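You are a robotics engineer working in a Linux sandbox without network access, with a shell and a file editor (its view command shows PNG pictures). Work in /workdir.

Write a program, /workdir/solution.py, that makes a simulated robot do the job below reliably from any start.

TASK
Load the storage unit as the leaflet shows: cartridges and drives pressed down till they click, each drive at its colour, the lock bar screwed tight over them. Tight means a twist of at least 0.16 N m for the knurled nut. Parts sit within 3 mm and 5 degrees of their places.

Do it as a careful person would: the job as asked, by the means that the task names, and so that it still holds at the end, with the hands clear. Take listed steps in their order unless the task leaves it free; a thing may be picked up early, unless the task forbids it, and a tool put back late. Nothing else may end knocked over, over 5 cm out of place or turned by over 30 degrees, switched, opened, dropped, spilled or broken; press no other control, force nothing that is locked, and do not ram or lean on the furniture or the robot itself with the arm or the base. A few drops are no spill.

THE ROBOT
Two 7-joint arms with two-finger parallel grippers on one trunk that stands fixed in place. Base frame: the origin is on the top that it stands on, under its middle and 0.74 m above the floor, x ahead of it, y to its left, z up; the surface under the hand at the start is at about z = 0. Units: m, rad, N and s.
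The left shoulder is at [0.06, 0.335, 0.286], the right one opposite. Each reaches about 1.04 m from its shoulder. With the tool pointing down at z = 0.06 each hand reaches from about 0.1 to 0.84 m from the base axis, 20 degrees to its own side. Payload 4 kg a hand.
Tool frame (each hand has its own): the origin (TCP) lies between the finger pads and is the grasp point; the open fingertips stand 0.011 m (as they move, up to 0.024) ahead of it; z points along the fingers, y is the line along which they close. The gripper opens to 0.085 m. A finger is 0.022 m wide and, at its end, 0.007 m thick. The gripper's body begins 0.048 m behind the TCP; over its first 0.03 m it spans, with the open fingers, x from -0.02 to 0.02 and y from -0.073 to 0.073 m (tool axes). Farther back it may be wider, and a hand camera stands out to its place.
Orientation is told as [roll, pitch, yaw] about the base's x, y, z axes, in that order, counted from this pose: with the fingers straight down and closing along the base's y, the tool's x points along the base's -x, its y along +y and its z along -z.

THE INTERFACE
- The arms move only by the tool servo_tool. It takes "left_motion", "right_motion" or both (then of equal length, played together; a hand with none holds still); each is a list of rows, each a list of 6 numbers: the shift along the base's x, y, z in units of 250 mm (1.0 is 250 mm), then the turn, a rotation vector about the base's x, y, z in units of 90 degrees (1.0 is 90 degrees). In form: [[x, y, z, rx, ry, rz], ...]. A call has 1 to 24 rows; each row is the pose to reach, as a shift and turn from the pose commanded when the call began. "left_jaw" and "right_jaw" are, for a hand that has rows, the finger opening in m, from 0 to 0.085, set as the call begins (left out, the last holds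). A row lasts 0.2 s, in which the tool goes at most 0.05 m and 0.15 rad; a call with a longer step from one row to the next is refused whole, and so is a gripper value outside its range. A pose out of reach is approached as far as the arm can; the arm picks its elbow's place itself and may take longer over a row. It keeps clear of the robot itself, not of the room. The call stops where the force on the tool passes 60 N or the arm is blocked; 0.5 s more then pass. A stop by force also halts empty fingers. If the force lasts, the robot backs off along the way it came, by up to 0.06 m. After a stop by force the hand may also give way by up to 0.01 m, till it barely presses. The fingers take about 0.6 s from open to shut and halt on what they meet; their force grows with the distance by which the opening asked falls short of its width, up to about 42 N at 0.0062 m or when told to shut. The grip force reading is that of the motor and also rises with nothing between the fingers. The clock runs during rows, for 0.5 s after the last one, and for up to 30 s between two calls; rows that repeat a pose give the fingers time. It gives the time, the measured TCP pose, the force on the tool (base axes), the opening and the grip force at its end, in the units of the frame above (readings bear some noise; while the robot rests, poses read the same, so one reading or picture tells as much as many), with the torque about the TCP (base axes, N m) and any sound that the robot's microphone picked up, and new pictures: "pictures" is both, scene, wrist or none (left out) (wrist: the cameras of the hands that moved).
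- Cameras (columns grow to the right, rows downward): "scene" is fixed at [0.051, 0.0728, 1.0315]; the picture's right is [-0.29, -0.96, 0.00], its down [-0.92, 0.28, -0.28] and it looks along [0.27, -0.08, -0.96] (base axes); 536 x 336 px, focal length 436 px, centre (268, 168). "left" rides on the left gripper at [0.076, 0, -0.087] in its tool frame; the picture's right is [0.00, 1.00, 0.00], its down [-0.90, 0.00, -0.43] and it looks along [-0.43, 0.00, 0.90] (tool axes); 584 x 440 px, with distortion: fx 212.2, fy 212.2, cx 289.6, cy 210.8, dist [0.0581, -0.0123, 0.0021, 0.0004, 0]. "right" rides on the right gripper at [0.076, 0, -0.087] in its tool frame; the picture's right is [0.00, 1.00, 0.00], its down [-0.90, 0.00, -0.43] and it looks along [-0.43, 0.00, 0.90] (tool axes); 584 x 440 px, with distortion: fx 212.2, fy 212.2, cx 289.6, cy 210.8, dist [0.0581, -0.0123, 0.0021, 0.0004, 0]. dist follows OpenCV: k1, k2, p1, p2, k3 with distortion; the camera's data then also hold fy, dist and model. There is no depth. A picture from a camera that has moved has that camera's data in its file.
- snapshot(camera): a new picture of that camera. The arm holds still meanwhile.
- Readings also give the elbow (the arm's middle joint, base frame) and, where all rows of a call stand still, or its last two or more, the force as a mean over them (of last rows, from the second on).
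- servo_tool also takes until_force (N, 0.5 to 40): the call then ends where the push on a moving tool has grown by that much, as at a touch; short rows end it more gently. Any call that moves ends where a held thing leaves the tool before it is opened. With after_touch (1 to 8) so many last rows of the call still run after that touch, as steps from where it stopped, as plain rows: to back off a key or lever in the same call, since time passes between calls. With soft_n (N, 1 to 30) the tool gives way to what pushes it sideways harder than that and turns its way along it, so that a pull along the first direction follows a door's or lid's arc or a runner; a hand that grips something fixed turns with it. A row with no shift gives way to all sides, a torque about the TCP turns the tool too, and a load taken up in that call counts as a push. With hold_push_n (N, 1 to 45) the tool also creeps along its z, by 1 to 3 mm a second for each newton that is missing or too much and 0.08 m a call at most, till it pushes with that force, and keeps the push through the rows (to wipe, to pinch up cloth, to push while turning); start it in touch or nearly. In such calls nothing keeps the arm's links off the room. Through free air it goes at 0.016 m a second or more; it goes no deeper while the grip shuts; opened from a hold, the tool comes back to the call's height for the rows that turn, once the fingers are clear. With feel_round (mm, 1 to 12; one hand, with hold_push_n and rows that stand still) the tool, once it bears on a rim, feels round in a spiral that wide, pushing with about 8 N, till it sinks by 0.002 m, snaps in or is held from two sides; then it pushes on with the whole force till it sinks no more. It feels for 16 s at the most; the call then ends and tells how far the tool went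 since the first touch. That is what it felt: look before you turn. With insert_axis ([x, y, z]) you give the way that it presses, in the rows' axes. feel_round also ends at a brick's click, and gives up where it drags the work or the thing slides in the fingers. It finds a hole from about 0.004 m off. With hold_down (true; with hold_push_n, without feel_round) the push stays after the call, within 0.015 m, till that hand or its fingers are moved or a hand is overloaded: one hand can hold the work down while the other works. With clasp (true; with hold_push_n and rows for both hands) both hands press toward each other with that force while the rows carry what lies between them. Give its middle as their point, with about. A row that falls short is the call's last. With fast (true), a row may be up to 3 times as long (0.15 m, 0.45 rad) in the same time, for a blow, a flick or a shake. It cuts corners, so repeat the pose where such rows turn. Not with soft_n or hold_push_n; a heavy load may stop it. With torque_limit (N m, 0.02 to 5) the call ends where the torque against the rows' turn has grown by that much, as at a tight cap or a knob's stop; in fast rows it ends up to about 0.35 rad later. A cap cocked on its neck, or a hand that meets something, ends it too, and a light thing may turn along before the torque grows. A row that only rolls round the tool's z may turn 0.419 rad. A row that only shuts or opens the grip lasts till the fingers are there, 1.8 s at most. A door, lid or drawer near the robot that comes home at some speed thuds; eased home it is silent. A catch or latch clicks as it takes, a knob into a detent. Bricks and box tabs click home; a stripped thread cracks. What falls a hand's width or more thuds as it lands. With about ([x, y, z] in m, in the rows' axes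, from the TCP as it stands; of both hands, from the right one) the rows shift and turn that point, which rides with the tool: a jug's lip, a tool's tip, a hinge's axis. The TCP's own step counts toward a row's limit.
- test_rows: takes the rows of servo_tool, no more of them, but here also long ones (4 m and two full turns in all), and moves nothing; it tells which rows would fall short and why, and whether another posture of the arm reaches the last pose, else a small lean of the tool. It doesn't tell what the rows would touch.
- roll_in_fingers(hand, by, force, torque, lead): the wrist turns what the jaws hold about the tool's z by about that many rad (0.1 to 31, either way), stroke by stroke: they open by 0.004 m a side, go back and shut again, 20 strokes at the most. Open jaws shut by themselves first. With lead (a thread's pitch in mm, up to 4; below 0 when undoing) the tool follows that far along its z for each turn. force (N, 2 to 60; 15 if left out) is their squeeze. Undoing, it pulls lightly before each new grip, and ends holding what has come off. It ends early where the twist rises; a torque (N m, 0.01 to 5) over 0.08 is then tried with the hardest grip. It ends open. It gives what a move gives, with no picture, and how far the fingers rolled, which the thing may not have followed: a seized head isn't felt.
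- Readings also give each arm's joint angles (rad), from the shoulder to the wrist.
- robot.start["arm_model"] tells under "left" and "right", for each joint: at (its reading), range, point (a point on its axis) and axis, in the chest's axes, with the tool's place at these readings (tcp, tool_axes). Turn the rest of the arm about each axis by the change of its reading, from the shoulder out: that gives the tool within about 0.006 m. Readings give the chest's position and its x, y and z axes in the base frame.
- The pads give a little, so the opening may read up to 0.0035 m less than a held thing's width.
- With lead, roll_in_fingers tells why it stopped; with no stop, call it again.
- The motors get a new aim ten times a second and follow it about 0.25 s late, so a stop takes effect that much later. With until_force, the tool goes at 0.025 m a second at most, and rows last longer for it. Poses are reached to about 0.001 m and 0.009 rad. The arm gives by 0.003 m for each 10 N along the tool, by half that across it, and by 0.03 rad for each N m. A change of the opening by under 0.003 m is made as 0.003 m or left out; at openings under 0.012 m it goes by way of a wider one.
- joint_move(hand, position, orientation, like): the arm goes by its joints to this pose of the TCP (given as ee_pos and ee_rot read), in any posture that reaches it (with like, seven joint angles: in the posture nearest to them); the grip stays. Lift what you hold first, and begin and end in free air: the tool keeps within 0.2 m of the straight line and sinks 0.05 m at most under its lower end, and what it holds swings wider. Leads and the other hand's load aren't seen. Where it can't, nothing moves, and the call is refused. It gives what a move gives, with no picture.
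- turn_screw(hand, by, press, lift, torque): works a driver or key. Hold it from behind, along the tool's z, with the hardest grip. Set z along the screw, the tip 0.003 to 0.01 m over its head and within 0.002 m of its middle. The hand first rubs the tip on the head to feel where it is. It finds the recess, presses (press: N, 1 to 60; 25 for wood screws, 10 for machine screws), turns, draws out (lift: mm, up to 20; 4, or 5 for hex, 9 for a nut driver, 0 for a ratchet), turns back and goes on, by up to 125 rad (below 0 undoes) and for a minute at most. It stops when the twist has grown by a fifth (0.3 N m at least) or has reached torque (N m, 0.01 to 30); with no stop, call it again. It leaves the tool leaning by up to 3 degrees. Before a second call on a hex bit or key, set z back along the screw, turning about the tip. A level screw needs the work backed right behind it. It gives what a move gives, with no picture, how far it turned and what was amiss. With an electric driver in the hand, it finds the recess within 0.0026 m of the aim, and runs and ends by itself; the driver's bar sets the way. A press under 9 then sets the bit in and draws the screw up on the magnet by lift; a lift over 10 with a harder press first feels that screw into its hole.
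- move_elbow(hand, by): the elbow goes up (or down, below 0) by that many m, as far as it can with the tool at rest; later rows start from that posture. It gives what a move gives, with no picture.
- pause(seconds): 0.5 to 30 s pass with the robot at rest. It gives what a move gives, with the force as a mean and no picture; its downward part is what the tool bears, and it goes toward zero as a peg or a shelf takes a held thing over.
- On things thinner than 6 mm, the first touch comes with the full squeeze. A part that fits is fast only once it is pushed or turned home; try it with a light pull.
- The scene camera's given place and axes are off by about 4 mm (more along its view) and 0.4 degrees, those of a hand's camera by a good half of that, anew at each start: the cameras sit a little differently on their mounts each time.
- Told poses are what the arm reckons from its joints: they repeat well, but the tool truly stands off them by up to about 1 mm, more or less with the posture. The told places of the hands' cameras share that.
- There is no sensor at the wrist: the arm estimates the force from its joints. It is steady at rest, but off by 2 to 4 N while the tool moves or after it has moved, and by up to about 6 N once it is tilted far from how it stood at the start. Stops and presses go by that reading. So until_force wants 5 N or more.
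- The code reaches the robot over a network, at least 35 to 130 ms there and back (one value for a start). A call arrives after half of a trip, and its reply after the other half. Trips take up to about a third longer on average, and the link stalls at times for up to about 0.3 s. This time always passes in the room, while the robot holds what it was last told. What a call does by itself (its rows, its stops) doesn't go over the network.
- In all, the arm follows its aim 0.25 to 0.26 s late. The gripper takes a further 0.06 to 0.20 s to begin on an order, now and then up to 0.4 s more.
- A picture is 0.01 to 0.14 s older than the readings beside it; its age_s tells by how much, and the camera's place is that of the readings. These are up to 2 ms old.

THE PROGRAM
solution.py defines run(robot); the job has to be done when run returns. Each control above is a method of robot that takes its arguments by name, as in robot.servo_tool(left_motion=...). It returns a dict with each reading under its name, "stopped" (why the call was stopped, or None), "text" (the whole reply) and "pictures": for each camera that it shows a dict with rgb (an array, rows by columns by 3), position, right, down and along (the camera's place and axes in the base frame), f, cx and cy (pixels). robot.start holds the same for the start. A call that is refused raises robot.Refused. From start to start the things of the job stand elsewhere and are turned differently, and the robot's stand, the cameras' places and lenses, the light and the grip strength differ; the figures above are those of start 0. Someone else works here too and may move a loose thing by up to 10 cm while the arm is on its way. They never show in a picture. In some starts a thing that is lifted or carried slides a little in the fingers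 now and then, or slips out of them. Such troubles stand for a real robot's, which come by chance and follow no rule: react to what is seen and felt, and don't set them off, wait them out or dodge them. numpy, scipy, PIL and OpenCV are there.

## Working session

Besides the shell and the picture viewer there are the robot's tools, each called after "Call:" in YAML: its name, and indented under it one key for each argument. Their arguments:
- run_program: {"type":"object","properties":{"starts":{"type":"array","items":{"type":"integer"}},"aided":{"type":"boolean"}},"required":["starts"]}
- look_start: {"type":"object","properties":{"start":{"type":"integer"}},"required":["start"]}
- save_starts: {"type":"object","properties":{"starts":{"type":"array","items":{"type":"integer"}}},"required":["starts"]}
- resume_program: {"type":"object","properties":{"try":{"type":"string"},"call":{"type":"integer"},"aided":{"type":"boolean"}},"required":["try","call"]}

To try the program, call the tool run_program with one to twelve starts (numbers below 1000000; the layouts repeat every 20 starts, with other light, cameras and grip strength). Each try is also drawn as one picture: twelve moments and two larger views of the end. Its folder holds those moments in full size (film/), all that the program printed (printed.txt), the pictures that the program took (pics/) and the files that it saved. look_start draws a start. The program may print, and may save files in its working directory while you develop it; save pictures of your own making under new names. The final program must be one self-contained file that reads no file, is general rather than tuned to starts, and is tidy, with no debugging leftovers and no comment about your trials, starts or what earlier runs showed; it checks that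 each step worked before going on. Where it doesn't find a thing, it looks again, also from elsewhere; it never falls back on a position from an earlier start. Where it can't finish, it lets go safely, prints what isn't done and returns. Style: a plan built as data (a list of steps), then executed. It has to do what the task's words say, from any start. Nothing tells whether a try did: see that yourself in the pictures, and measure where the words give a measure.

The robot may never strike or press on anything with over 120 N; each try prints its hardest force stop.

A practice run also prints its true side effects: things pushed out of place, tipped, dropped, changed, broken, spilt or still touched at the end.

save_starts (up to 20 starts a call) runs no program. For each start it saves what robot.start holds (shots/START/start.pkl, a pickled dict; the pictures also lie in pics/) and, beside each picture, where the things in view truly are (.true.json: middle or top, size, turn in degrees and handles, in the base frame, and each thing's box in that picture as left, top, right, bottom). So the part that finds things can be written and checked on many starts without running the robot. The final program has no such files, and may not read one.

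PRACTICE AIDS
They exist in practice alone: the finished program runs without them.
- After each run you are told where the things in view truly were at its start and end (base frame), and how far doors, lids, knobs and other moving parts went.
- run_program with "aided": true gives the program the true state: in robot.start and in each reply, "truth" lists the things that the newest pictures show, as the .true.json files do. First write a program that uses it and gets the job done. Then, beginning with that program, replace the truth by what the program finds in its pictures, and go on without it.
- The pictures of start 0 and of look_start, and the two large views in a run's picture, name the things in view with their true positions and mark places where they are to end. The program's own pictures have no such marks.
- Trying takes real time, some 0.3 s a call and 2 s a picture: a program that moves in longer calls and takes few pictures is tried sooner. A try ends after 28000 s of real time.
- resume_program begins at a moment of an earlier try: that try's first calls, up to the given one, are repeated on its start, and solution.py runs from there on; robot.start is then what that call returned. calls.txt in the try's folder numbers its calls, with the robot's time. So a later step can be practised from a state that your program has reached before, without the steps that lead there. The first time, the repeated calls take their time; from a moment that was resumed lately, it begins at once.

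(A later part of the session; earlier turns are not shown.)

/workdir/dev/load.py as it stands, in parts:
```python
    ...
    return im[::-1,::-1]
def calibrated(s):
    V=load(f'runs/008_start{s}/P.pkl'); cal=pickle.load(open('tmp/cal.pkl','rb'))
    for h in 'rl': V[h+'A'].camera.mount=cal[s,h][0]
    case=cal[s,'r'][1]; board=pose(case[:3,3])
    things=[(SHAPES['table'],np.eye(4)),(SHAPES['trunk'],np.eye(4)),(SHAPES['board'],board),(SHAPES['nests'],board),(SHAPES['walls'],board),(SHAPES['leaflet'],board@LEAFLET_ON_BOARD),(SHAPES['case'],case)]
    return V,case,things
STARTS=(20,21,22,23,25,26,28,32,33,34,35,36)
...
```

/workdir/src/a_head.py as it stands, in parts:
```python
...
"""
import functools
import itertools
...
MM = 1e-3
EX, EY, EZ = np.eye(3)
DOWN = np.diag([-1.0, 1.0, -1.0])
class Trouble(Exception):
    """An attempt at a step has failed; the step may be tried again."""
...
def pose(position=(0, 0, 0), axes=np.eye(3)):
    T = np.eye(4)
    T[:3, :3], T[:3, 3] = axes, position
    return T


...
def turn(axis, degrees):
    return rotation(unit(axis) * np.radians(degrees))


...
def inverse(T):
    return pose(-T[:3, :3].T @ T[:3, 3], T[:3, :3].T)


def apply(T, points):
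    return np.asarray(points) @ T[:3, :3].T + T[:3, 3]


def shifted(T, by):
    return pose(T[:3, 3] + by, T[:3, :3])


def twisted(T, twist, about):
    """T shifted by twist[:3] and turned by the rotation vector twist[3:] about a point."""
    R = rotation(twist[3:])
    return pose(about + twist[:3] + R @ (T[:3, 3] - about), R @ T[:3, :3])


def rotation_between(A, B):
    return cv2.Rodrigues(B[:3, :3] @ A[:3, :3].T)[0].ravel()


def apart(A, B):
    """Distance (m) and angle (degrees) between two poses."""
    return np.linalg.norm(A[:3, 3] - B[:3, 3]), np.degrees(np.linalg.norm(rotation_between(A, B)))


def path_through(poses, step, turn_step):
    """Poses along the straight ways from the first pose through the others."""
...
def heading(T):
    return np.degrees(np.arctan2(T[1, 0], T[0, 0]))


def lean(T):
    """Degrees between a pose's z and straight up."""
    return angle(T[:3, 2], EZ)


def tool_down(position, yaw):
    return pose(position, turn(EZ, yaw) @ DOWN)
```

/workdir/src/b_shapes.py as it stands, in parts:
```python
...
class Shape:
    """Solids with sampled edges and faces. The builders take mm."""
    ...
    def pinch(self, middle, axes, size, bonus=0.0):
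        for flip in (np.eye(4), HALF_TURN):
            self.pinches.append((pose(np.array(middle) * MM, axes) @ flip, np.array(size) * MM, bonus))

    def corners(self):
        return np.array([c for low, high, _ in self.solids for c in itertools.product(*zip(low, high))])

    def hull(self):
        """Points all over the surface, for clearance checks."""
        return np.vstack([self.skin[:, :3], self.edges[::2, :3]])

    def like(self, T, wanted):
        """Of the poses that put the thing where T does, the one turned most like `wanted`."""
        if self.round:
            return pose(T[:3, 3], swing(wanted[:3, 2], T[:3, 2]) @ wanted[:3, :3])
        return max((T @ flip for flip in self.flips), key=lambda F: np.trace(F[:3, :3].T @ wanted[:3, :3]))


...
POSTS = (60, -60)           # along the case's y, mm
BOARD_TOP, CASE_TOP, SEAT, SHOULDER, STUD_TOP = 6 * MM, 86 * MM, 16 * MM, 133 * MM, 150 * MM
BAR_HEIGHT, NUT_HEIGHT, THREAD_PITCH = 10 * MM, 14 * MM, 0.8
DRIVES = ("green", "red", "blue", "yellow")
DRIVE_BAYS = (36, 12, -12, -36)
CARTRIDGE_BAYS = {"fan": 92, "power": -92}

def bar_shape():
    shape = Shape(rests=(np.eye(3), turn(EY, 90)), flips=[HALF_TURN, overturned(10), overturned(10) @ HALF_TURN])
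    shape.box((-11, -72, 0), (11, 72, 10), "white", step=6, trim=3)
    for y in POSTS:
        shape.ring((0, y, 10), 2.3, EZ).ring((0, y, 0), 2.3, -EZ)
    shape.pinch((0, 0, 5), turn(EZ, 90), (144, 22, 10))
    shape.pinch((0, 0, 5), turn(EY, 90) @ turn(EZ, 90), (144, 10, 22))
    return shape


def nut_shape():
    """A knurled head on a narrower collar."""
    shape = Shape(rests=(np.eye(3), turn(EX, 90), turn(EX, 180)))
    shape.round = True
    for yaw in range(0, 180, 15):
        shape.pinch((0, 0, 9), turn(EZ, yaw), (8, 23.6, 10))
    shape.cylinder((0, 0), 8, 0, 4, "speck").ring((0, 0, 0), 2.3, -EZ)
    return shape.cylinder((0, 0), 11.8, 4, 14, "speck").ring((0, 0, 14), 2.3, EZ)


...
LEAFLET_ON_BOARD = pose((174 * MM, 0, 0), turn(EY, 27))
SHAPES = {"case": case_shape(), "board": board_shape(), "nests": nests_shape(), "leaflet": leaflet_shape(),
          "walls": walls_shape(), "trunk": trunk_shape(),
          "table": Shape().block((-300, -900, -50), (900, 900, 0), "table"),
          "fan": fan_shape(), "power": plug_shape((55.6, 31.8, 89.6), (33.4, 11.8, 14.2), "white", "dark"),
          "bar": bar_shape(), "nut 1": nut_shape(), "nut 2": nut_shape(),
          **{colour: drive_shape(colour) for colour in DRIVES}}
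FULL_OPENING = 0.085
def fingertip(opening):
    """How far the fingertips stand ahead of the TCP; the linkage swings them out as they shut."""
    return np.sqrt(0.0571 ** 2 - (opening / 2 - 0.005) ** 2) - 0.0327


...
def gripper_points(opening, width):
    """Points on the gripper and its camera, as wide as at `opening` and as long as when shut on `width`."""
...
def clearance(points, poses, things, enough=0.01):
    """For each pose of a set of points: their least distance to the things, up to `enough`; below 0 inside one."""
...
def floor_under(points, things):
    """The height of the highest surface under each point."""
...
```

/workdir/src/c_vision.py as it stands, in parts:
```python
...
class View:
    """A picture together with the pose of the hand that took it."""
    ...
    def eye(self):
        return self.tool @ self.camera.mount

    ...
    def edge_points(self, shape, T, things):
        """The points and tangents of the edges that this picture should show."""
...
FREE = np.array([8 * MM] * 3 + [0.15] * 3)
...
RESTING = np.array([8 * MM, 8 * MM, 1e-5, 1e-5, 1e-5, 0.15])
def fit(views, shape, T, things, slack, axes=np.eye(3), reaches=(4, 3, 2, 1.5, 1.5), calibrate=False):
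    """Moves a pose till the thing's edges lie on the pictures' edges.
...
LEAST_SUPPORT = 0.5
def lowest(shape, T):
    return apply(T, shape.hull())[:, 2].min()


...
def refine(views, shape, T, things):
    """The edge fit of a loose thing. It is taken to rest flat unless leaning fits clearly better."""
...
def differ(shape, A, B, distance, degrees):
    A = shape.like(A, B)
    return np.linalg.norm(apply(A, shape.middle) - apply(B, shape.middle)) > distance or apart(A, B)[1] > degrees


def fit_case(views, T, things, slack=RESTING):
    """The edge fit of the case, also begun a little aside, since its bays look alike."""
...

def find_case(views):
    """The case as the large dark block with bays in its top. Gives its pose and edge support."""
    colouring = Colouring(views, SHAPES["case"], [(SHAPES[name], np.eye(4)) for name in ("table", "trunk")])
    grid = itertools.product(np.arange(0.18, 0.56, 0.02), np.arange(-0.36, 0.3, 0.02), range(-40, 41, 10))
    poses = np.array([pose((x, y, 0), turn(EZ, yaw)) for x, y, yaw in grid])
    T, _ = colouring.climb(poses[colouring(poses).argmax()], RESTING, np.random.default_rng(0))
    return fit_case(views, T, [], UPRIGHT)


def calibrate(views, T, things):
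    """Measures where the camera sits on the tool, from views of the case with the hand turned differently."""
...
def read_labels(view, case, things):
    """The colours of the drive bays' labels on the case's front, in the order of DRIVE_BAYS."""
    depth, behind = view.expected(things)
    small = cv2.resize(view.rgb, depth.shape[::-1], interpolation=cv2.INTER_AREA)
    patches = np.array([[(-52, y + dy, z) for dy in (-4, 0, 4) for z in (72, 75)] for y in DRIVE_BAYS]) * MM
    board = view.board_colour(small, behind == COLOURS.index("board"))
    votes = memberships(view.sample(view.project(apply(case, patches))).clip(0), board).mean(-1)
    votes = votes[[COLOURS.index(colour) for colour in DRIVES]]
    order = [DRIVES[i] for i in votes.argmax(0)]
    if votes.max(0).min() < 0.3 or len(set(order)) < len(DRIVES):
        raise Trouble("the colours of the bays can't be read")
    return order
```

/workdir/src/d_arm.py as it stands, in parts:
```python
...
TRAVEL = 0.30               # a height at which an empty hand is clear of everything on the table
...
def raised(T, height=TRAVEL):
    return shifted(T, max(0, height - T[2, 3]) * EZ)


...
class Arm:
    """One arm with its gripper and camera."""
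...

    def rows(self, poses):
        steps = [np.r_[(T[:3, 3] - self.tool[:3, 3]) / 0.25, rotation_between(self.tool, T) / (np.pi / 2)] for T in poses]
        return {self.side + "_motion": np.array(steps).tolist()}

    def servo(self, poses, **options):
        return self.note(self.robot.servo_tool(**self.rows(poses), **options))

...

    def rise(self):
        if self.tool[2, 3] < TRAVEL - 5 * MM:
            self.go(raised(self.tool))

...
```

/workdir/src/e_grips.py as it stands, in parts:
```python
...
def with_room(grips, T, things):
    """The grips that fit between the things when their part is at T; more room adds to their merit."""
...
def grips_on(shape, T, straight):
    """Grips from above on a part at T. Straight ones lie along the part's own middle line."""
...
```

```bash
cd /workdir && python3 - <<'E'
p='src/c_vision.py'; s=open(p).read()
s=s.replace('''    """The colours of the drive bays' labels on the case's front, in the order of DRIVE_BAYS."""''','''    """The colours of the drive bays' labels on the case's front, in the order of DRIVE_BAYS; None if unclear."""''')
s=s.replace('''    if votes.max(0).min() < 0.3 or len(set(order)) < len(DRIVES):
        raise Trouble("the colours of the bays can't be read")
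    return order''','''    return order if votes.max(0).min() > 0.3 and len(set(order)) == len(DRIVES) else None''')
open(p,'w').write(s)
p='src/b_shapes.py'; s=open(p).read()
s=s.replace('''    shape.pinch((0, 0, 5), turn(EY, 90) @ turn(EZ, 90), (144, 10, 22))
''','')
s=s.replace('''    shape = Shape(rests=(np.eye(3), turn(EX, 90), turn(EX, 180)))
''','''    shape = Shape(rests=(np.eye(3), turn(EX, 90), turn(EX, 180)), flips=[pose(axes=turn(EZ, a)) for a in range(45, 360, 45)])
''')
open(p,'w').write(s)
E
cat > src/f_bench.py <<'E'
# ---------------------------------------------------------------- the bench

LOOK_HEIGHT = 0.22
CASE_SLACK = np.array([8 * MM, 8 * MM, 0.3 * MM, 1e-5, 1e-5, 0.15])
ALONG_Z = np.array([0.3 * MM, 0.3 * MM, 8 * MM, 0.005, 0.005, 0.002])
ZONES = [(0, -0.25), (0, 0.25), (-0.14, 0), (0.1, 0), (0, -0.5), (0, 0.48), (-0.16, -0.22), (-0.16, 0.22)]


def facing(point, yaw, height=LOOK_HEIGHT):
    """The pose, fingers down, from which the hand's camera has a point in the middle of its picture."""
    ahead = 0.475 * (height + 0.087 - point[2]) - 0.076
    return tool_down(np.r_[point[:2], height] - turn(EZ, yaw) @ (ahead, 0, 0), yaw)


class Bench:
    """What is known to stand where, and the looking that keeps that knowledge true."""

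    def __init__(self, robot):
        self.arms = [Arm(robot, "right"), Arm(robot, "left")]
        self.fixed = {"table": np.eye(4), "trunk": np.eye(4)}
        self.case = None
        self.loose = {}     # poses in the base frame
        self.fitted = {}    # poses in the case's frame
        self.lost = {}      # where a part that has gone missing was last

    def things(self, *but):
        poses = {**self.fixed, "case": self.case, **self.loose, **{n: self.case @ T for n, T in self.fitted.items()}}
        return [(SHAPES[name], T) for name, T in poses.items() if name not in but and T is not None]

    def room(self):
        return [(SHAPES[name], T) for name, T in self.fixed.items() if name in ("walls", "leaflet", "table")]

    def middle(self, name):
        return apply(self.loose[name], SHAPES[name].middle)

    def nearest_arms(self, point):
        return sorted(self.arms, key=lambda arm: np.linalg.norm(arm.joints.shoulder - point))

    def enter(self, arm, poses):
        """Brings a hand to the first of some poses so that it can follow the others. Tells whether it could."""
        posture = arm.joints.posture(poses, self.room())
        if posture is None:
            return False
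        for other in self.arms:
            if other is not arm:
                other.park(self.room())
        return arm.swing_to(poses, posture)

    def look_from(self, arm, poses):
        """Pictures from those of the poses that are free and in reach."""
        views = []
        for T in poses:
            free = clearance(gripper_points(FULL_OPENING, 0), T, self.things())[0] >= 0.01
            if free and self.enter(arm, [raised(T), T]):
                arm.go(T, jaw=FULL_OPENING)
                views.append(arm.look())
        return views

    def look_around(self, point, arms=None):
        """Pictures of a place from three sides."""
        for arm in arms or self.nearest_arms(point):
            views = self.look_from(arm, [facing(point, arm.sign * yaw) for yaw in (0, 90, 175)])
            if len(views) > 1:
                return views
        return []

    # the case

    def find_case(self, arm):
        """Looks for the case from high up. Gives the picture that shows it."""
        for y in (-0.05, -0.2, 0.1):
            for view in self.look_from(arm, [facing(np.array([0.45, y, 0]), 0, 0.31)]):
                case, support = find_case([view])
                log('find_case', case[:3, 3], heading(case), support)
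                if support > LEAST_SUPPORT:
                    self.case = pose(case[:3, 3] * (1, 1, 0), case[:3, :3])
                    return view
        raise Trouble("the case can't be found")

    def look_at_case(self, arms=None):
        return self.look_around(apply(self.case, CASE_TOP * EZ), arms)

    def survey_case(self):
        """Finds the case and the board, and measures each hand's camera on the case. Gives the pictures."""
        seen = []
        for arm in self.arms:
            first = self.find_case(arm)
            self.place_board(seen + [first])
            views = self.look_at_case([arm])
            self.case, support = calibrate(views + [first], self.case, [])
            log('calibrated', arm.side, self.case[:3, 3], heading(self.case), support, len(views), arm.camera.mount[:3, 3])
            if support < 0.7 or not views:
                raise Trouble(f"the {arm.side} hand's pictures of the case don't agree")
            seen += views
        self.place_board(seen)
        return seen

    def place_board(self, views):
        starts = [pose(self.case[:3, 3] * (1, 1, 0) + x * EX) for x in np.arange(-0.1, 0.101, 0.02)]
        board, support = max((fit(views, SHAPES["board"], T, [(SHAPES["case"], self.case)], RESTING, reaches=(8, 5, 3, 2))
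                              for T in starts), key=lambda f: f[1])
        log('board', board[:3, 3], heading(board), support)
        self.fixed.update(board=board, nests=board, walls=board, leaflet=board @ LEAFLET_ON_BOARD)

    def bay_colours(self):
        """Reads the labels on the case's front."""
        for arm, ahead in itertools.product(self.arms, (-0.04, -0.06)):
            for view in self.look_from(arm, [self.case @ tool_down((ahead, 0, 0.2), 0)]):
                self.track_case([view])
                order = read_labels(view, self.case, self.things())
                if order:
                    return order
        raise Trouble("the colours of the bays can't be read")

    def track_case(self, views):
        """Fits the case anew, since it stands loose on the board."""
        case, support = fit(views, SHAPES["case"], self.case, self.things("case"), CASE_SLACK)
        if support < 0.7:
            case, support = fit_case(views, self.case, self.things("case"), CASE_SLACK)
        log('case', (case[:3, 3] - self.case[:3, 3]) * 1e3, case[2, 3] * 1e3, heading(case), support)
        if support < LEAST_SUPPORT:
            raise Trouble("the case isn't where it was")
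        self.case = case

    def regain_case(self):
        """Fresh pictures of the case, which is searched for if it has been moved."""
        try:
            views = self.look_at_case()
            self.track_case(views)
        except Trouble:
            self.find_case(self.arms[0])
            views = self.look_at_case()
            self.track_case(views)
        return views

    def height_in_place(self, name, place, views):
        """How far above its place in the case a part stands; None if it isn't there."""
        shape, things, goal = SHAPES[name], self.things(name), self.case @ place
        T, support = max((fit(views, shape, shifted(goal, lift * MM * EZ), things, ALONG_Z, reaches=(3, 2, 1.5, 1.5))
                          for lift in (0, 5, 10, 15)), key=lambda f: f[1])
        log('in place', name, (T[:3, 3] - goal[:3, 3]) * 1e3, apart(T, goal)[1], support)
        there = support > LEAST_SUPPORT and np.linalg.norm((T - goal)[:2, 3]) < 3 * MM and apart(T, goal)[1] < 8
        return T[2, 3] - goal[2, 3] if there else None

    # the loose parts

    def zones(self):
        return [apply(self.fixed["board"], (x, y, 0)) for x, y in ZONES]

    def search(self, name, views, point, radius):
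        """Searches some pictures for a part around a place. Tells whether it was found."""
        self.loose.pop(name, None)
        self.lost[name] = point
        grid = np.arange(-radius, radius, 7 * MM)
        spots = np.stack(np.meshgrid(point[0] + grid, point[1] + grid, [0.0]), -1).reshape(-1, 3)
        spots[:, 2] = floor_under(spots, self.things())
        spots = spots[(spots[:, 2] < 0.16) & (spots[:, 0] > 0)]
        T = search(views, SHAPES[name], self.things(), spots) if views else None
        if T is not None:
            self.loose[name] = T
        log('search', name, None if T is None else (self.middle(name), lean(T)))
        return T is not None

    def survey_parts(self, case_views):
        """Looks for every part where parts of its kind are laid out."""
        right, left, front = self.zones()[:3]
        for point, names in ((right, ("power", "fan", "bar")), (left, DRIVES), (front, ("nut 1", "nut 2"))):
            views = case_views if point is front else self.look_around(point)
            for name in names:
                self.search(name, views, point, 0.4)
            self.refresh(views, names)

    def look_for(self, name):
        """Looks for a missing part where it was last, and then everywhere else."""
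        last = self.lost[name] * (1, 1, 0)
        for point in [last] + sorted(self.zones(), key=lambda zone: np.linalg.norm(zone - last)):
            views = self.look_around(point)
            if self.search(name, views, point, 0.3):
                return self.refresh(views, self.near(point))
        self.lost[name] = last
        raise Trouble(f"the {name} can't be found")

    def near(self, point):
        return [name for name in self.loose if np.linalg.norm((self.middle(name) - point)[:2]) < 0.17]

    def refresh(self, views, names):
        """Fits loose parts anew; one that the last picture of it doesn't bear out is searched for."""
        for name in filter(self.loose.__contains__, names):
            shape, T, things = SHAPES[name], self.loose[name], self.things(name)
            shown = [view for view in views if len(view.edge_points(shape, T, things)[0]) > 0.15 * len(shape.edges)]
            if shown:
                sighting = refine(shown, shape, T, things)
                latest = fit(shown[-1:], shape, sighting.pose, things, FREE / 20, reaches=(2, 1.5))[1]
                log('refresh', name, len(shown), (apply(sighting.pose, shape.middle) - self.middle(name)) * 1e3, lean(sighting.pose), sighting.support, latest, sighting.flat)
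                if min(sighting.support, latest) > LEAST_SUPPORT:
                    self.loose[name] = shape.like(sighting.pose, T)
                else:
                    self.search(name, shown[-1:], self.middle(name), 0.15)

    def free_spots(self, name, point):
        """A few places on the board with much room around them, nearer ones first."""
        grid = np.array(list(itertools.product(np.arange(-0.12, 0.121, 0.02), np.arange(-0.38, 0.381, 0.02), [BOARD_TOP])))
        spots = [pose(spot) for spot in apply(self.fixed["board"], grid) if spot[0] > 0.2]
        room = clearance(8 * MM * EZ[None], spots, self.things(name, "table", "board"), 0.085)
        spots, chosen = np.array(spots)[:, :3, 3], []
        for spot in spots[np.argsort(0.08 * np.linalg.norm(spots - point, axis=1) - room)]:
            if len(chosen) < 4 and all(np.linalg.norm(spot - other) > 0.07 for other in chosen):
                chosen.append(spot)
        return chosen
E
cat > src/g_moves.py <<'E'
# ---------------------------------------------------------------- choosing a move

Move = namedtuple("Move", "arm grip goal poses direct")
CARRY_ROOM = 12 * MM
UPRIGHT_MERIT = 0.45


def strain(arm, tool):
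    """A rough cost of a pose for an arm: 0 in front of its shoulder with the camera toward the other arm."""
    easy = tool_down(arm.joints.shoulder + 0.3 * EX, arm.sign * 90)
    return 0.5 * np.linalg.norm((tool - easy)[:2, 3]) + apart(tool, easy)[1] / 1000


def best_of_each_kind(grips):
    return list({grip.kind: grip for grip in reversed(grips)}.values())


def route(shape, grip, start, end, things):
    """Tool poses that lift a part, carry it as low as is clear and lower it; None if the way is barred."""
    hand = gripper_points(grip.opening, grip.width)
    if any(clearance(hand, path_through([raised(T), T], 0.015, 1)[:-1], things).min() < 0 for T in (start, end)):
        return None
    load = np.vstack([hand, apply(inverse(grip.tool), shape.hull())])
    for height in np.arange(max(start[2, 3], end[2, 3]) + 0.03, 0.42, 0.02):
        lifted, over = raised(start, height), raised(end, height)
        if clearance(load, [lifted] + path_through([lifted, over], 0.012, 0.1), things, 2 * CARRY_ROOM).min() > CARRY_ROOM:
            return [start, lifted, over, end]
    return None


def restings(shape, grip):
    """The orientations, but for their yaw, in which a grip can put its part down, each with its merit."""
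    frame = shape.pinches[grip.kind[0]][0]
    for quarter in range(4):
        T = pose(axes=turn(EY, 90 * quarter) @ frame[:3, :3].T)
        stable = any(abs(T[2, 2] - rest[2, 2]) < 0.1 for rest in shape.rests) and (shape.round or np.isin(
            np.abs(T[2, :3]).argmax(), [np.abs(rest[2]).argmax() for rest in shape.rests]))
        if stable and 180 - lean(T @ grip.tool) <= MOST_LEAN:
            yield T, UPRIGHT_MERIT * T[2, 2]


def set_downs(bench, arm, name, grip, resting, spots):
    """Poses in which a part so held can be put on the spots."""
    shape, things = SHAPES[name], bench.things(name)
    for spot in spots:
        goals = [pose(axes=turn(EZ, yaw)) @ resting for yaw in range(0, 360, 30)]
        goals = [shifted(T, spot - apply(T, shape.middle) * (1, 1, 0) - lowest(shape, T) * EZ) for T in goals]
        goals = np.array(sorted(goals, key=lambda T: strain(arm, T @ grip.tool))[:7])
        hand_room = clearance(gripper_points(grip.opening, grip.width), goals @ grip.tool, things)
        part_room = clearance(shape.hull(), goals, bench.things(name, "board", "table"))
        yield from goals[(hand_room > LEAST_ROOM) & (part_room > 8 * MM)][:3]


def direct_ways(bench, name, place):
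    """Arm, grip and goal for taking a part straight to its place, best first."""
    shape, T, things = SHAPES[name], bench.loose[name], bench.things(name)
    grips = best_of_each_kind(with_room(with_room(grips_on(shape, T, True), T, things), bench.case @ place, things))
    ways = itertools.product(bench.arms, grips, [bench.case @ place @ flip for flip in shape.flips if flip[2, 2] > 0])
    return sorted(ways, key=lambda w: strain(w[0], T @ w[1].tool) + 2 * strain(w[0], w[2] @ w[1].tool) - w[1].merit)[:40]


def roundabout_ways(bench, name):
    """Arm, grip and goal for standing a part up, or for bringing it to where it can be taken better."""
    shape, T = SHAPES[name], bench.loose[name]
    spots = bench.free_spots(name, bench.middle(name))
    grips = best_of_each_kind(with_room(grips_on(shape, T, False), T, bench.things(name)))
    ways = [(strain(arm, T @ grip.tool) - grip.merit - merit, arm, grip, resting)
            for grip in grips for resting, merit in restings(shape, grip) for arm in bench.arms]
    for _, arm, grip, resting in sorted(ways, key=lambda w: w[0])[:80]:
        if arm.joints.posture([raised(T @ grip.tool), T @ grip.tool], bench.room()) is not None:
            for goal in set_downs(bench, arm, name, grip, resting, spots):
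                yield arm, grip, goal


def moves(bench, name, place):
    """The moves that bring a loose part on, best first."""
    shape = SHAPES[name]
    T = bench.loose[name] = max((bench.loose[name] @ flip for flip in shape.flips), key=lambda F: round(F[2, 2], 3))
    for direct, ways in ((True, direct_ways(bench, name, place)), (False, roundabout_ways(bench, name))):
        for arm, grip, goal in ways:
            poses = route(shape, grip, T @ grip.tool, goal @ grip.tool, bench.things(name))
            if poses:
                yield Move(arm, grip, goal, [raised(poses[1]), *poses, raised(poses[-1])], direct)
E
cat > src/h_work.py <<'E'
# ---------------------------------------------------------------- the work

Step = namedtuple("Step", "part place joint")
Joint = namedtuple("Joint", "entry inside fasten")      # heights of the part's foot where it meets the case, and once it is in
TOUCH, PRESS, TWIST = 8, 30, 0.3                        # N, N, N m
IN_HAND = np.array([6 * MM, 0.1 * MM, 6 * MM, 0.002, 0.15, 0.002])
ATTEMPTS = 6


class Hands:
    """Takes, carries, fits and fastens the parts."""

    def __init__(self, bench):
        self.bench = bench
        self.arm = None     # the arm at work
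        self.part = None    # what it holds
        self.grip = None

    @property
    def held(self):
        return self.arm.tool @ inverse(self.grip.tool)

    def holding(self):
        """Tells whether the fingers still hold their part; if not, it is noted as missing."""
        if self.part and self.arm.gap < self.grip.width - 6 * MM:
            self.bench.lost[self.part] = self.arm.tool[:3, 3]
            self.part = None
        return self.part is not None

    def check_hold(self):
        if not self.holding():
            raise Trouble("it slipped out of the fingers")

    def carry(self, tool, step=0.03):
        self.arm.go(tool, step)
        self.check_hold()

    def approach(self, step):
        """Chooses a move and brings the hand over the part, till fresh pictures bear the move out."""
        bench, name, shape = self.bench, step.part, SHAPES[step.part]
        for _ in range(4):
            if name not in bench.loose:
                bench.look_for(name)
            move = next((m for m in moves(bench, name, step.place) if bench.enter(m.arm, m.poses)), None)
            if move is None:
                bench.lost[name] = bench.middle(name)
                del bench.loose[name]
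                raise Trouble("there is no way to take it as it lies")
            arm, grip, planned = move.arm, move.grip, bench.loose[name]
            log('move', name, arm.side, 'direct' if move.direct else ('via', move.goal[:3, 3], lean(move.goal)), grip.kind, grip.merit, grip.opening, grip.tool[:3, 3] * 1e3, 'lift', move.poses[2][2, 3])
            views = [arm.look(jaw=FULL_OPENING)]
            arm.go(self.hover(name, grip))
            views.append(arm.look())
            bench.refresh(views, bench.near(bench.middle(name)))
            if name in bench.loose and not differ(shape, bench.loose[name], planned, 8 * MM, 10):
                bench.loose[name] = shape.like(bench.loose[name], planned)
                hand = gripper_points(grip.opening, grip.width)
                if clearance(hand, bench.loose[name] @ grip.tool, bench.things(name))[0] > LEAST_ROOM / 2:
                    return move
        raise Trouble("the pictures of it don't agree")

    def hover(self, name, grip):
        """The pose over a grip in which the open hand is well above the part and its neighbours."""
        tool = self.bench.loose[name] @ grip.tool
        poses = [shifted(tool, lift * EZ) for lift in np.arange(0.03, 0.3, 0.01)]
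        room = clearance(gripper_points(FULL_OPENING, grip.width), poses, self.bench.things(), 0.015)
        top = apply(self.bench.loose[name], SHAPES[name].corners())[:, 2].max()
        return next((T for T, r in zip(poses, room) if r > 0.012 and T[2, 3] > top + 0.04), poses[-1])

    def take(self, name, arm, grip):
        tool = self.bench.loose[name] @ grip.tool
        arm.settle(raised(tool, arm.tool[2, 3]), jaw=grip.opening)
        met = arm.touch(tool, TOUCH)
        log('reach', met, (arm.tool[:3, 3] - tool[:3, 3]) * 1e3)
        if met and apart(arm.tool, tool)[0] > 2 * MM:
            raise Trouble("the fingers met something")
        arm.jaw(grip.width - 10 * MM)
        log('gap', arm.gap * 1e3, grip.width * 1e3)
        if not -5 * MM < arm.gap - grip.width < 3 * MM:
            arm.jaw(grip.opening)
            raise Trouble("the fingers didn't close on it")
        self.arm, self.part, self.grip = arm, name, grip
        del self.bench.loose[name]

    def bring_over(self, goal):
        poses = route(SHAPES[self.part], self.grip, self.arm.tool, goal @ self.grip.tool, self.bench.things())
        if poses is None:
            raise Trouble("its way is barred")
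        self.carry(shifted(self.arm.tool, 0.02 * EZ), 0.01)
        self.carry(poses[1])
        self.carry(poses[2])

    def measure_hold(self, view):
        """Fits the held part to a picture, since it may have turned or slid in the fingers."""
        shape, things, axes = SHAPES[self.part], self.bench.things(), self.arm.tool[:3, :3]
        best = fit([view], shape, self.held, things, IN_HAND, axes)
        if best[1] < 0.7:
            slides = itertools.product((-8, 0, 8), (-7, 0, 7, 14), (-0.4, -0.2, 0, 0.2, 0.4))
            pad = apply(self.arm.tool, 8 * MM * EZ)
            starts = [twisted(self.held, np.r_[axes @ (x * MM, 0, z * MM), pitch * axes[:, 1]], pad) for x, z, pitch in slides]
            slid = max((fit([view], shape, T, things, IN_HAND, axes) for T in starts), key=lambda f: f[1])
            best = slid if slid[1] > best[1] + 0.1 else best
        log('hold', self.part, (inverse(self.arm.tool) @ best[0] - inverse(self.grip.tool))[:3, 3] * 1e3, np.degrees(axes.T @ rotation_between(self.held, best[0])), best[1])
        if best[1] > 0.4:
            self.grip = self.grip._replace(tool=inverse(best[0]) @ self.arm.tool)

    def release(self):
        """Opens the fingers and lifts them off the part. Gives where the part was let go."""
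        self.part, at = None, self.held
        self.arm.jaw(self.grip.opening)
        self.arm.go(shifted(self.arm.tool, 0.03 * EZ), 0.01)
        return at

    def set_down(self, goal):
        name = self.part
        self.bring_over(goal)
        self.measure_hold(self.arm.look())
        self.carry(raised(goal @ self.grip.tool, self.arm.tool[2, 3]))
        self.carry(shifted(goal @ self.grip.tool, 0.015 * EZ))
        self.arm.touch(shifted(goal @ self.grip.tool, -0.01 * EZ), TOUCH - 2)
        self.check_hold()
        log('set down', (self.held[:3, 3] - goal[:3, 3]) * 1e3)
        self.release()
        self.bench.loose[name] = goal

    def aim(self, step, place):
        """Holds the part just over its place, by pictures that show both the part and the case."""
        bench, arm = self.bench, self.arm
        for looks in range(5):
            view = arm.look()
            self.measure_hold(view)
            bench.loose[self.part] = self.held
            try:
                bench.track_case([view])
            finally:
                del bench.loose[self.part]
            target = raised(bench.case @ place, step.joint.entry + 8 * MM) @ self.grip.tool
            inside = raised(bench.case @ place, step.joint.inside) @ self.grip.tool
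            if lean(inside) < 155 or clearance(gripper_points(self.grip.opening, self.grip.width), inside, bench.things())[0] < 0:
                raise Trouble("it has turned too far in the fingers")
            distance, degrees = apart(arm.tool, target)
            log('aim', distance * 1e3, degrees)
            if distance > 5 * MM:
                self.carry(raised(target, arm.tool[2, 3]))
            arm.settle(target)
            self.check_hold()
            if looks and distance < 1.5 * MM and degrees < 1.5:
                return

    def insert(self, step, goal):
        bench, arm = self.bench, self.arm
        place = inverse(bench.case) @ goal
        self.bring_over(goal)
        for attempt in range(3):
            self.aim(step, place)
            over, bottom = arm.tool, shifted(bench.case @ place, -3 * MM * EZ) @ self.grip.tool
            arm.touch(bottom, TOUCH)
            log('lowered', (inverse(bench.case) @ self.held)[:3, 3] * 1e3, arm.sounds)
            if attempt and self.holding() and (inverse(bench.case) @ self.held)[2, 3] > step.joint.inside:
                arm.servo([arm.tool] * 3, hold_push_n=10, feel_round=3, insert_axis=[0, 0, -1])
                arm.touch(pose(np.r_[arm.tool[:2, 3], bottom[2, 3]], arm.tool[:3, :3]), TOUCH)
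                log('felt', (inverse(bench.case) @ self.held)[:3, 3] * 1e3, arm.sounds)
            self.check_hold()
            if (inverse(bench.case) @ self.held)[2, 3] < step.joint.inside:
                bench.fitted[step.part] = inverse(bench.case) @ self.release()
                return
            self.carry(raised(arm.tool, over[2, 3]), 0.01)
        raise Trouble("it doesn't go in")

    def place(self, step):
        """Brings a loose part into its place, by way of a free spot if it can't be taken straight."""
        for _ in range(4):
            move = self.approach(step)
            self.take(step.part, move.arm, move.grip)
            if move.direct:
                return self.insert(step, move.goal)
            self.set_down(move.goal)
        raise Trouble("it doesn't stay upright")

    def stand_over(self, step, arms):
        """Brings a hand over a fitted part and checks that it is there. Gives the arm and the part's height."""
        bench, top = self.bench, step.place[:3, 3] + SHAPES[step.part].high[2] * EZ
        for arm in arms:
            work = bench.case @ tool_down(top, arm.sign * 90)
            if bench.enter(arm, [raised(work), work]):
                arm.go(shifted(work, 0.06 * EZ), jaw=FULL_OPENING)
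                return arm, self.height(step, arm)
        raise Trouble("no hand reaches its place")

    def height(self, step, arm):
        view = arm.look()
        self.bench.track_case([view])
        height = self.bench.height_in_place(step.part, step.place, [view])
        if height is None:
            raise Trouble("it isn't to be seen in its place")
        return height

    def press(self, step):
        """Presses a cartridge or drive down with the shut fingertips till it clicks."""
        bench = self.bench
        arm, height = self.stand_over(step, bench.nearest_arms(self.arm.tool[:3, 3]))
        top = step.place[:3, 3] + (SHAPES[step.part].high[2] + fingertip(0)) * EZ
        home = bench.case @ tool_down(top, arm.sign * 90)
        arm.jaw(0)
        arm.settle(shifted(home, (height + 6 * MM) * EZ))
        arm.sounds = ""
        pressed = arm.touch(shifted(home, -0.025 * EZ), PRESS)
        short, clicked = arm.tool[2, 3] - home[2, 3], "snap" in arm.sounds
        log('pressed', pressed, short * 1e3, arm.sounds)
        arm.go(shifted(arm.tool, 0.04 * EZ))
        if short > 3 * MM or not (clicked or pressed):
            raise Trouble("it hasn't clicked home")

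    def lay(self, step):
        """The bar needs no fastening of its own; it only has to lie on the posts' shoulders."""
        if abs(self.stand_over(step, self.bench.arms)[1]) > 2.5 * MM:
            raise Trouble("it doesn't lie on the posts' shoulders")

    def screw(self, step):
        """Rolls a nut down its stud till the twist is reached twice in a row."""
        bench, width = self.bench, 2 * SHAPES[step.part].high[0]
        arm, height = self.stand_over(step, bench.arms)
        tips = step.place[:3, 3] + (height + 3 * MM + fingertip(width)) * EZ
        work = bench.case @ tool_down(tips, arm.sign * 90)
        arm.settle(shifted(work, 0.018 * EZ), jaw=width + 12 * MM)
        if arm.touch(work, TOUCH):
            raise Trouble("the fingers met something")
        rolled, stops = 0, 0
        while stops < 2 and rolled < 2 * np.pi * (height / MM + 2) / THREAD_PITCH:
            reply = arm.note(arm.robot.roll_in_fingers(hand=arm.side, by=15, torque=TWIST, lead=THREAD_PITCH))
            log('roll', reply.get("fingers rolled"), reply["stopped"], (arm.tool - work)[:3, 3] * 1e3, reply[arm.side + "_joint angles"], reply[arm.side + "_ft_torque"], arm.sounds)
            rolled += max(reply["fingers rolled"], 1)
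            stops = stops + 1 if "rose to the torque" in reply["text"] else 0
        arm.go(shifted(arm.tool, 0.03 * EZ), 0.01)
        if stops < 2 or self.stand_over(step, [arm])[1] > 2 * MM:
            raise Trouble("it isn't tight on the bar")

    def let_go(self):
        """Puts down whatever is held, on a free spot if it can, and lifts the hands."""
        bench = self.bench
        if self.holding():
            name, arm, shape = self.part, self.arm, SHAPES[self.part]
            resting = max(restings(shape, self.grip), key=lambda r: r[1], default=(self.held,))[0]
            for goal in set_downs(bench, arm, name, self.grip, resting, bench.free_spots(name, arm.tool[:3, 3])):
                poses = route(shape, self.grip, arm.tool, goal @ self.grip.tool, bench.things())
                if poses and arm.can_follow(poses):
                    with contextlib.suppress(Trouble):
                        self.set_down(goal)
                    break
        if self.holding():
            self.arm.touch(shifted(self.arm.tool, -self.arm.tool[2, 3] * EZ), TOUCH)
            bench.lost[self.part] = self.arm.tool[:3, 3]
            self.release()
        for arm in bench.arms:
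            arm.rise()

    def take_stock(self, step):
        """Looks whether a part is in its place after all, or no longer."""
        bench, views = self.bench, self.bench.regain_case()
        if step.part not in bench.loose:
            bench.fitted.pop(step.part, None)
            bench.lost.setdefault(step.part, apply(bench.case, step.place[:3, 3]))
            height = bench.height_in_place(step.part, step.place, views)
            if height is not None:
                bench.fitted[step.part] = shifted(step.place, height * EZ)

    def carry_out(self, step):
        """Does one step, looking again and trying again after each trouble. Tells whether it is done."""
        for attempt in range(ATTEMPTS):
            try:
                if attempt:
                    self.let_go()
                    self.take_stock(step)
                if step.part not in self.bench.fitted:
                    self.place(step)
                step.joint.fasten(self, step)
                self.bench.fitted[step.part] = step.place
                return True
            except Trouble as trouble:
                print(f"{step.part}: {trouble}")
        return False


PLUGGED = Joint(CASE_TOP, CASE_TOP - 0.04, Hands.press)
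LAID = Joint(STUD_TOP, SHOULDER + 4 * MM, Hands.lay)
SCREWED = Joint(STUD_TOP, STUD_TOP - 1 * MM, Hands.screw)


def make_plan(bay_colours):
    """The leaflet's steps in their order, with each part's place in the case's frame."""
    plugs = [*CARTRIDGE_BAYS.items(), *zip(bay_colours, DRIVE_BAYS)]
    return [*(Step(name, pose((0, y * MM, SEAT)), PLUGGED) for name, y in plugs),
            Step("bar", pose((0, 0, SHOULDER)), LAID),
            *(Step(f"nut {i}", pose((0, y * MM, SHOULDER + BAR_HEIGHT)), SCREWED) for i, y in enumerate(POSTS, 1))]


def survey(bench):
    """Finds everything on the table. Gives the colours of the drive bays, or None."""
    for _ in range(3):
        try:
            views = bench.survey_case()
            colours = bench.bay_colours()
            bench.survey_parts(views)
            return colours
        except Trouble as trouble:
            print(f"survey: {trouble}")
    return None


def run(robot):
    warnings.filterwarnings("ignore", "Gimbal lock")
    bench = Bench(robot)
    hands = Hands(bench)
    colours = survey(bench)
    if colours is None:
        return print("Not done: nothing is loaded, since the case can't be made out.")
    plan = make_plan(colours)
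    done = list(itertools.takewhile(hands.carry_out, plan))
    hands.let_go()
    views = bench.regain_case()
    heights = [bench.height_in_place(step.part, step.place, views) for step in done]
    missing = [step.part for step, height in itertools.zip_longest(plan, heights) if height is None or abs(height) > 3 * MM]
    for arm in bench.arms:
        arm.park(bench.room())
    print("Not done: " + ", ".join(missing) if missing else "Done: every part is in its place, latched and screwed tight.")
E
python3 - <<'E'
p='/workdir/src/d_arm.py'; s=open(p).read()
a=s.index('    def servo('); b=s.index('    def rise(')
s=s[:a]+'''    def servo(self, poses, jaw=None, **options):
        if jaw is not None:
            options[self.side + "_jaw"] = float(np.clip(jaw, 0, FULL_OPENING))
        return self.call(self.robot.servo_tool, **self.rows(poses), **options)

    def move(self, target, step, **options):
        """Goes straight to a pose. Tells whether something stopped the hand on the way."""
        path = path_through([self.tool, target], step, 3.2 * step)
        return any(self.servo(path[i:i + 20], **options)["stopped"] for i in range(0, len(path), 20))

    def go(self, target, step=0.04, jaw=None):
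        if self.move(target, step, jaw=jaw) or apart(self.tool, target)[0] > 5 * MM:
            raise Trouble(f"the {self.side} hand was stopped on its way")

    def settle(self, target, jaw=None):
        """Goes to a nearby pose as exactly as the arm can."""
        for _ in range(3):
            self.go(target, 0.02, jaw)
            distance, degrees = apart(self.tool, target)
            if distance < 0.4 * MM and degrees < 0.3:
                return

    def touch(self, target, force):
        """Goes slowly till the push has grown by `force`. Tells whether it has."""
        return self.move(target, 5 * MM, until_force=force)

    def jaw(self, opening):
        self.servo([self.tool], opening)

    def look(self, jaw=None):
        reply = self.servo([self.tool], jaw, pictures="wrist")
        return View(self.camera, reply["pictures"][self.side]["rgb"], self.tool, self.gap)

    def rise(self):
        if self.tool[2, 3] < TRAVEL - 5 * MM:
            self.go(raised(self.tool))

    def can_follow(self, poses):
        return self.side + " hand would fall short" not in self.robot.test_rows(**self.rows(poses))

    def swing_to(self, poses, posture):
        """Goes by the joints to the first pose. Tells whether the robot agrees that it can follow the others."""
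        self.rise()
        orientation = Rotation.from_matrix(poses[0][:3, :3] @ DOWN).as_euler("xyz")
        try:
            reply = self.note(self.robot.joint_move(hand=self.side, position=poses[0][:3, 3].tolist(),
                                                    orientation=orientation.tolist(), like=posture.tolist()))
            return not reply["stopped"] and self.can_follow(poses)
        except self.robot.Refused as refusal:
            log('refused', refusal)
            return False

    def park(self, room):
        if apart(self.tool, self.rest)[0] > 0.02 and not self.swing_to([self.rest], self.joints.posture([self.rest], room)):
            self.go(self.rest)
'''
s=s.replace('''    def rows(self, poses):''','''    def call(self, control, **arguments):
        try:
            return self.note(control(**arguments))
        except self.robot.Refused as refusal:
            raise Trouble(f"the robot refused: {refusal}") from refusal

    def rows(self, poses):''')
open(p,'w').write(s)
p='/workdir/src/h_work.py'; s=open(p).read()
s=s.replace('arm.note(arm.robot.roll_in_fingers(hand=arm.side, by=15, torque=TWIST, lead=THREAD_PITCH))','arm.call(arm.robot.roll_in_fingers, hand=arm.side, by=15, torque=TWIST, lead=THREAD_PITCH)')
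open(p,'w').write(s)
p='/workdir/src/a_head.py'; s=open(p).read()
s=s.replace('import functools','import contextlib\nimport functools')
open(p,'w').write(s)
p='/workdir/src/b_shapes.py'; s=open(p).read()
s=s.replace('{"fan": 92, "power": -92}','{"power": -92, "fan": 92}')
open(p,'w').write(s)
E
cat > dev/hooks.py <<'E'
import pickle, time, os
_S = {'t': 0, 'n': 0, 'bench': None, 'calls': 0, 'c0': time.process_time()}
def _fmt(v):
    if isinstance(v, (float, np.floating)): return f'{v:.3f}' if abs(v) < 1 else f'{v:.1f}'
    if isinstance(v, (np.ndarray, list, tuple)): return '[' + ' '.join(_fmt(x) for x in v) + ']'
    return str(v)
_F = open('log.txt', 'w')
def log(*a):
    _F.write(f"{_S['t']:.0f}s c{_S['calls']} p{_S['n']} " + ' '.join(_fmt(x) for x in a) + '\n'); _F.flush()
_print = print
def print(*a):
    log('PRINT', *a); _print(f"{_S['t']:.0f}s", *a)
_note = Arm.note
def note(self, reply):
    _S['t'] = reply['t']; _S['calls'] += 1
    st = reply.get('stopped')
    if st and 'as much as was asked' not in str(st) and 'rose to the torque' not in str(st): log('STOP', st)
    for k in reply:
        if 'reach' in k: log('SHORT', k, reply[k])
    if reply.get('heard') and reply['heard'] != 'snap': log('HEARD', reply['heard'])
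    return _note(self, reply)
Arm.note = note
_init = Bench.__init__
def init(self, robot):
    _init(self, robot); _S['bench'] = self
Bench.__init__ = init
_hinit = Hands.__init__
def hinit(self, bench):
    _hinit(self, bench); _S['hands'] = self
Hands.__init__ = hinit
_look = Arm.look
def look(self, *a, **k):
    v = _look(self, *a, **k); b = _S['bench']; h = _S['hands']; _S['n'] += 1
    pickle.dump(dict(side=self.side, rgb=v.rgb.astype(np.uint8), tool=v.tool, gap=v.opening, camera={k: x for k, x in vars(self.camera).items() if k != 'rays'},
                     fixed=b.fixed, case=b.case, loose=b.loose, fitted=b.fitted, part=h.part, grip=h.grip and tuple(h.grip), t=_S['t']), open(f"v{_S['n']:03d}.pkl", 'wb'))
    return v
Arm.look = look
_cf = Arm.can_follow
def can_follow(self, poses):
    r = self.robot.test_rows(**self.rows(poses)); ok = self.side + " hand would fall short" not in r
    if not ok: log('TEST', r['text'])
    return ok
Arm.can_follow = can_follow
_run = run
def run(robot):
    try: _run(robot)
    finally: log('cpu', time.process_time() - _S['c0'])
E
cat > tmp/t13.py <<'E'
def log(*a): pass
exec(open('dev/load.py').read())
ref=pickle.load(open('tmp/ref.pkl','rb'))
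class R: pass
for s in (map(int,sys.argv[1].split(',')) if len(sys.argv)>1 else STARTS):
    V,case,things=calibrated(s); r=R(); r.start=pickle.load(open(f'shots/{s-20}/start.pkl','rb'))
    b=Bench(r); b.case=case; board=pose(case[:3,3]*(1,1,0)); b.fixed.update(board=board, nests=board, walls=board, leaflet=board @ LEAFLET_ON_BOARD)
    b.loose={n:T for (k,n),T in ref.items() if k==s}
    for step in make_plan(DRIVES):
        line=f'{s} {step.part}'
        for i in range(4):
            t0=time.time(); n=0; m=None
            for m_ in moves(b,step.part,step.place):
                n+=1
                if m_.arm.joints.posture(m_.poses,b.room()) is not None: m=m_; break
            if m is None: line+=f' NONE({n}) {time.time()-t0:.1f}s'; break
            T=b.loose[step.part]
            line+=f' | {m.arm.side[0]} n{n} {m.grip.kind} m{m.grip.merit:.2f} tilt{180-lean(T@m.grip.tool):.0f}/{180-lean(m.goal@m.grip.tool):.0f} yaw{heading(T@m.grip.tool@pose(axes=DOWN)):.0f}/{heading(m.goal@m.grip.tool@pose(axes=DOWN)):.0f} h{m.poses[2][2,3]:.2f} {time.time()-t0:.1f}s'
            if m.direct: break
            line+=f' to {((m.goal[:2,3]-case[:2,3])*1e3).round()} lean{lean(m.goal):.0f}'
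            b.loose[step.part]=m.goal
        b.loose.pop(step.part); b.fitted[step.part]=step.place
        print(line,flush=True)
E
python3 tmp/t13.py 20,28,32
```

```text
20 power | r n1 (1, -45) m1.79 tilt45/45 yaw-83/-90 h0.09 1.5s to [ 100. -380.] lean0 | r n1 (1, 0) m2.24 tilt0/0 yaw-90/-90 h0.24 0.4s
20 fan | r n1 (5, -60) m1.04 tilt30/60 yaw-105/-90 h0.15 1.7s to [ 100. -380.] lean0 | r n1 (1, 0) m2.24 tilt0/0 yaw-90/-90 h0.26 0.5s
20 green | l n1 (0, 0) m2.18 tilt0/0 yaw90/90 h0.26 0.4s
20 red | l n1 (0, 0) m2.25 tilt0/0 yaw90/90 h0.26 0.4s
20 blue | l n1 (0, 0) m2.25 tilt0/0 yaw90/90 h0.26 0.4s
20 yellow | l n1 (0, 0) m2.18 tilt0/0 yaw90/90 h0.26 0.4s
20 bar | l n3 (0, 0) m1.84 tilt0/0 yaw90/90 h0.19 0.1s
20 nut 1 | l n1 (12, 0) m1.69 tilt0/0 yaw90/90 h0.20 0.3s
20 nut 2 | r n1 (13, 0) m1.69 tilt0/0 yaw-90/-90 h0.20 0.3s
28 power | r n13 (1, -45) m1.82 tilt45/45 yaw-145/-90 h0.12 2.5s to [ 100. -380.] lean0 | r n1 (1, 0) m2.24 tilt0/0 yaw-90/-90 h0.24 0.4s
28 fan | r n1 (1, -90) m1.91 tilt0/0 yaw-130/-90 h0.14 1.6s to [ 100. -328.] lean90 | r n3 (1, -60) m1.87 tilt30/60 yaw-90/180 h0.09 1.6s to [ -60. -380.] lean0 | r n1 (1, 0) m2.24 tilt0/0 yaw180/-90 h0.26 0.5s
28 green | r n1 (1, 0) m2.18 tilt0/0 yaw-90/-90 h0.26 0.3s
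28 red | r n1 (1, 0) m2.25 tilt0/0 yaw-90/-90 h0.26 0.3s
28 blue | r n1 (1, 0) m2.25 tilt0/0 yaw-90/-90 h0.26 0.3s
28 yellow | r n1 (1, 0) m2.18 tilt0/0 yaw-90/-90 h0.26 0.4s
28 bar NONE(8) 1.7s
28 nut 1 | r n2 (13, 0) m1.69 tilt0/0 yaw-90/-90 h0.20 0.3s
28 nut 2 | r n1 (13, 0) m1.69 tilt0/0 yaw-90/-90 h0.20 0.3s
32 power | r n1 (0, 60) m1.86 tilt30/60 yaw-174/-90 h0.07 1.4s to [  20. -380.] lean0 | r n1 (0, 0) m2.24 tilt0/0 yaw-90/-90 h0.24 0.4s
32 fan | r n1 (0, 60) m1.81 tilt30/60 yaw-80/-90 h0.06 1.5s to [ 120. -380.] lean0 | r n1 (0, 0) m2.24 tilt0/0 yaw-90/-90 h0.26 0.4s
32 green | l n1 (0, 0) m2.18 tilt0/0 yaw90/90 h0.26 0.3s
32 red | l n1 (0, 0) m2.25 tilt0/0 yaw90/90 h0.26 0.4s
32 blue | l n1 (0, 0) m2.25 tilt0/0 yaw90/90 h0.26 0.3s
32 yellow | l n1 (0, 0) m2.18 tilt0/0 yaw90/90 h0.26 0.4s
32 bar | l n2 (0, 0) m1.84 tilt0/0 yaw90/90 h0.19 0.1s
32 nut 1 | l n1 (12, 0) m1.69 tilt0/0 yaw90/90 h0.20 0.3s
32 nut 2 | l n1 (22, -30) m0.93 tilt30/30 yaw165/90 h0.07 2.0s to [120. 380.] lean0 | l n1 (1, 0) m1.64 tilt0/0 yaw105/90 h0.20 0.3s
```

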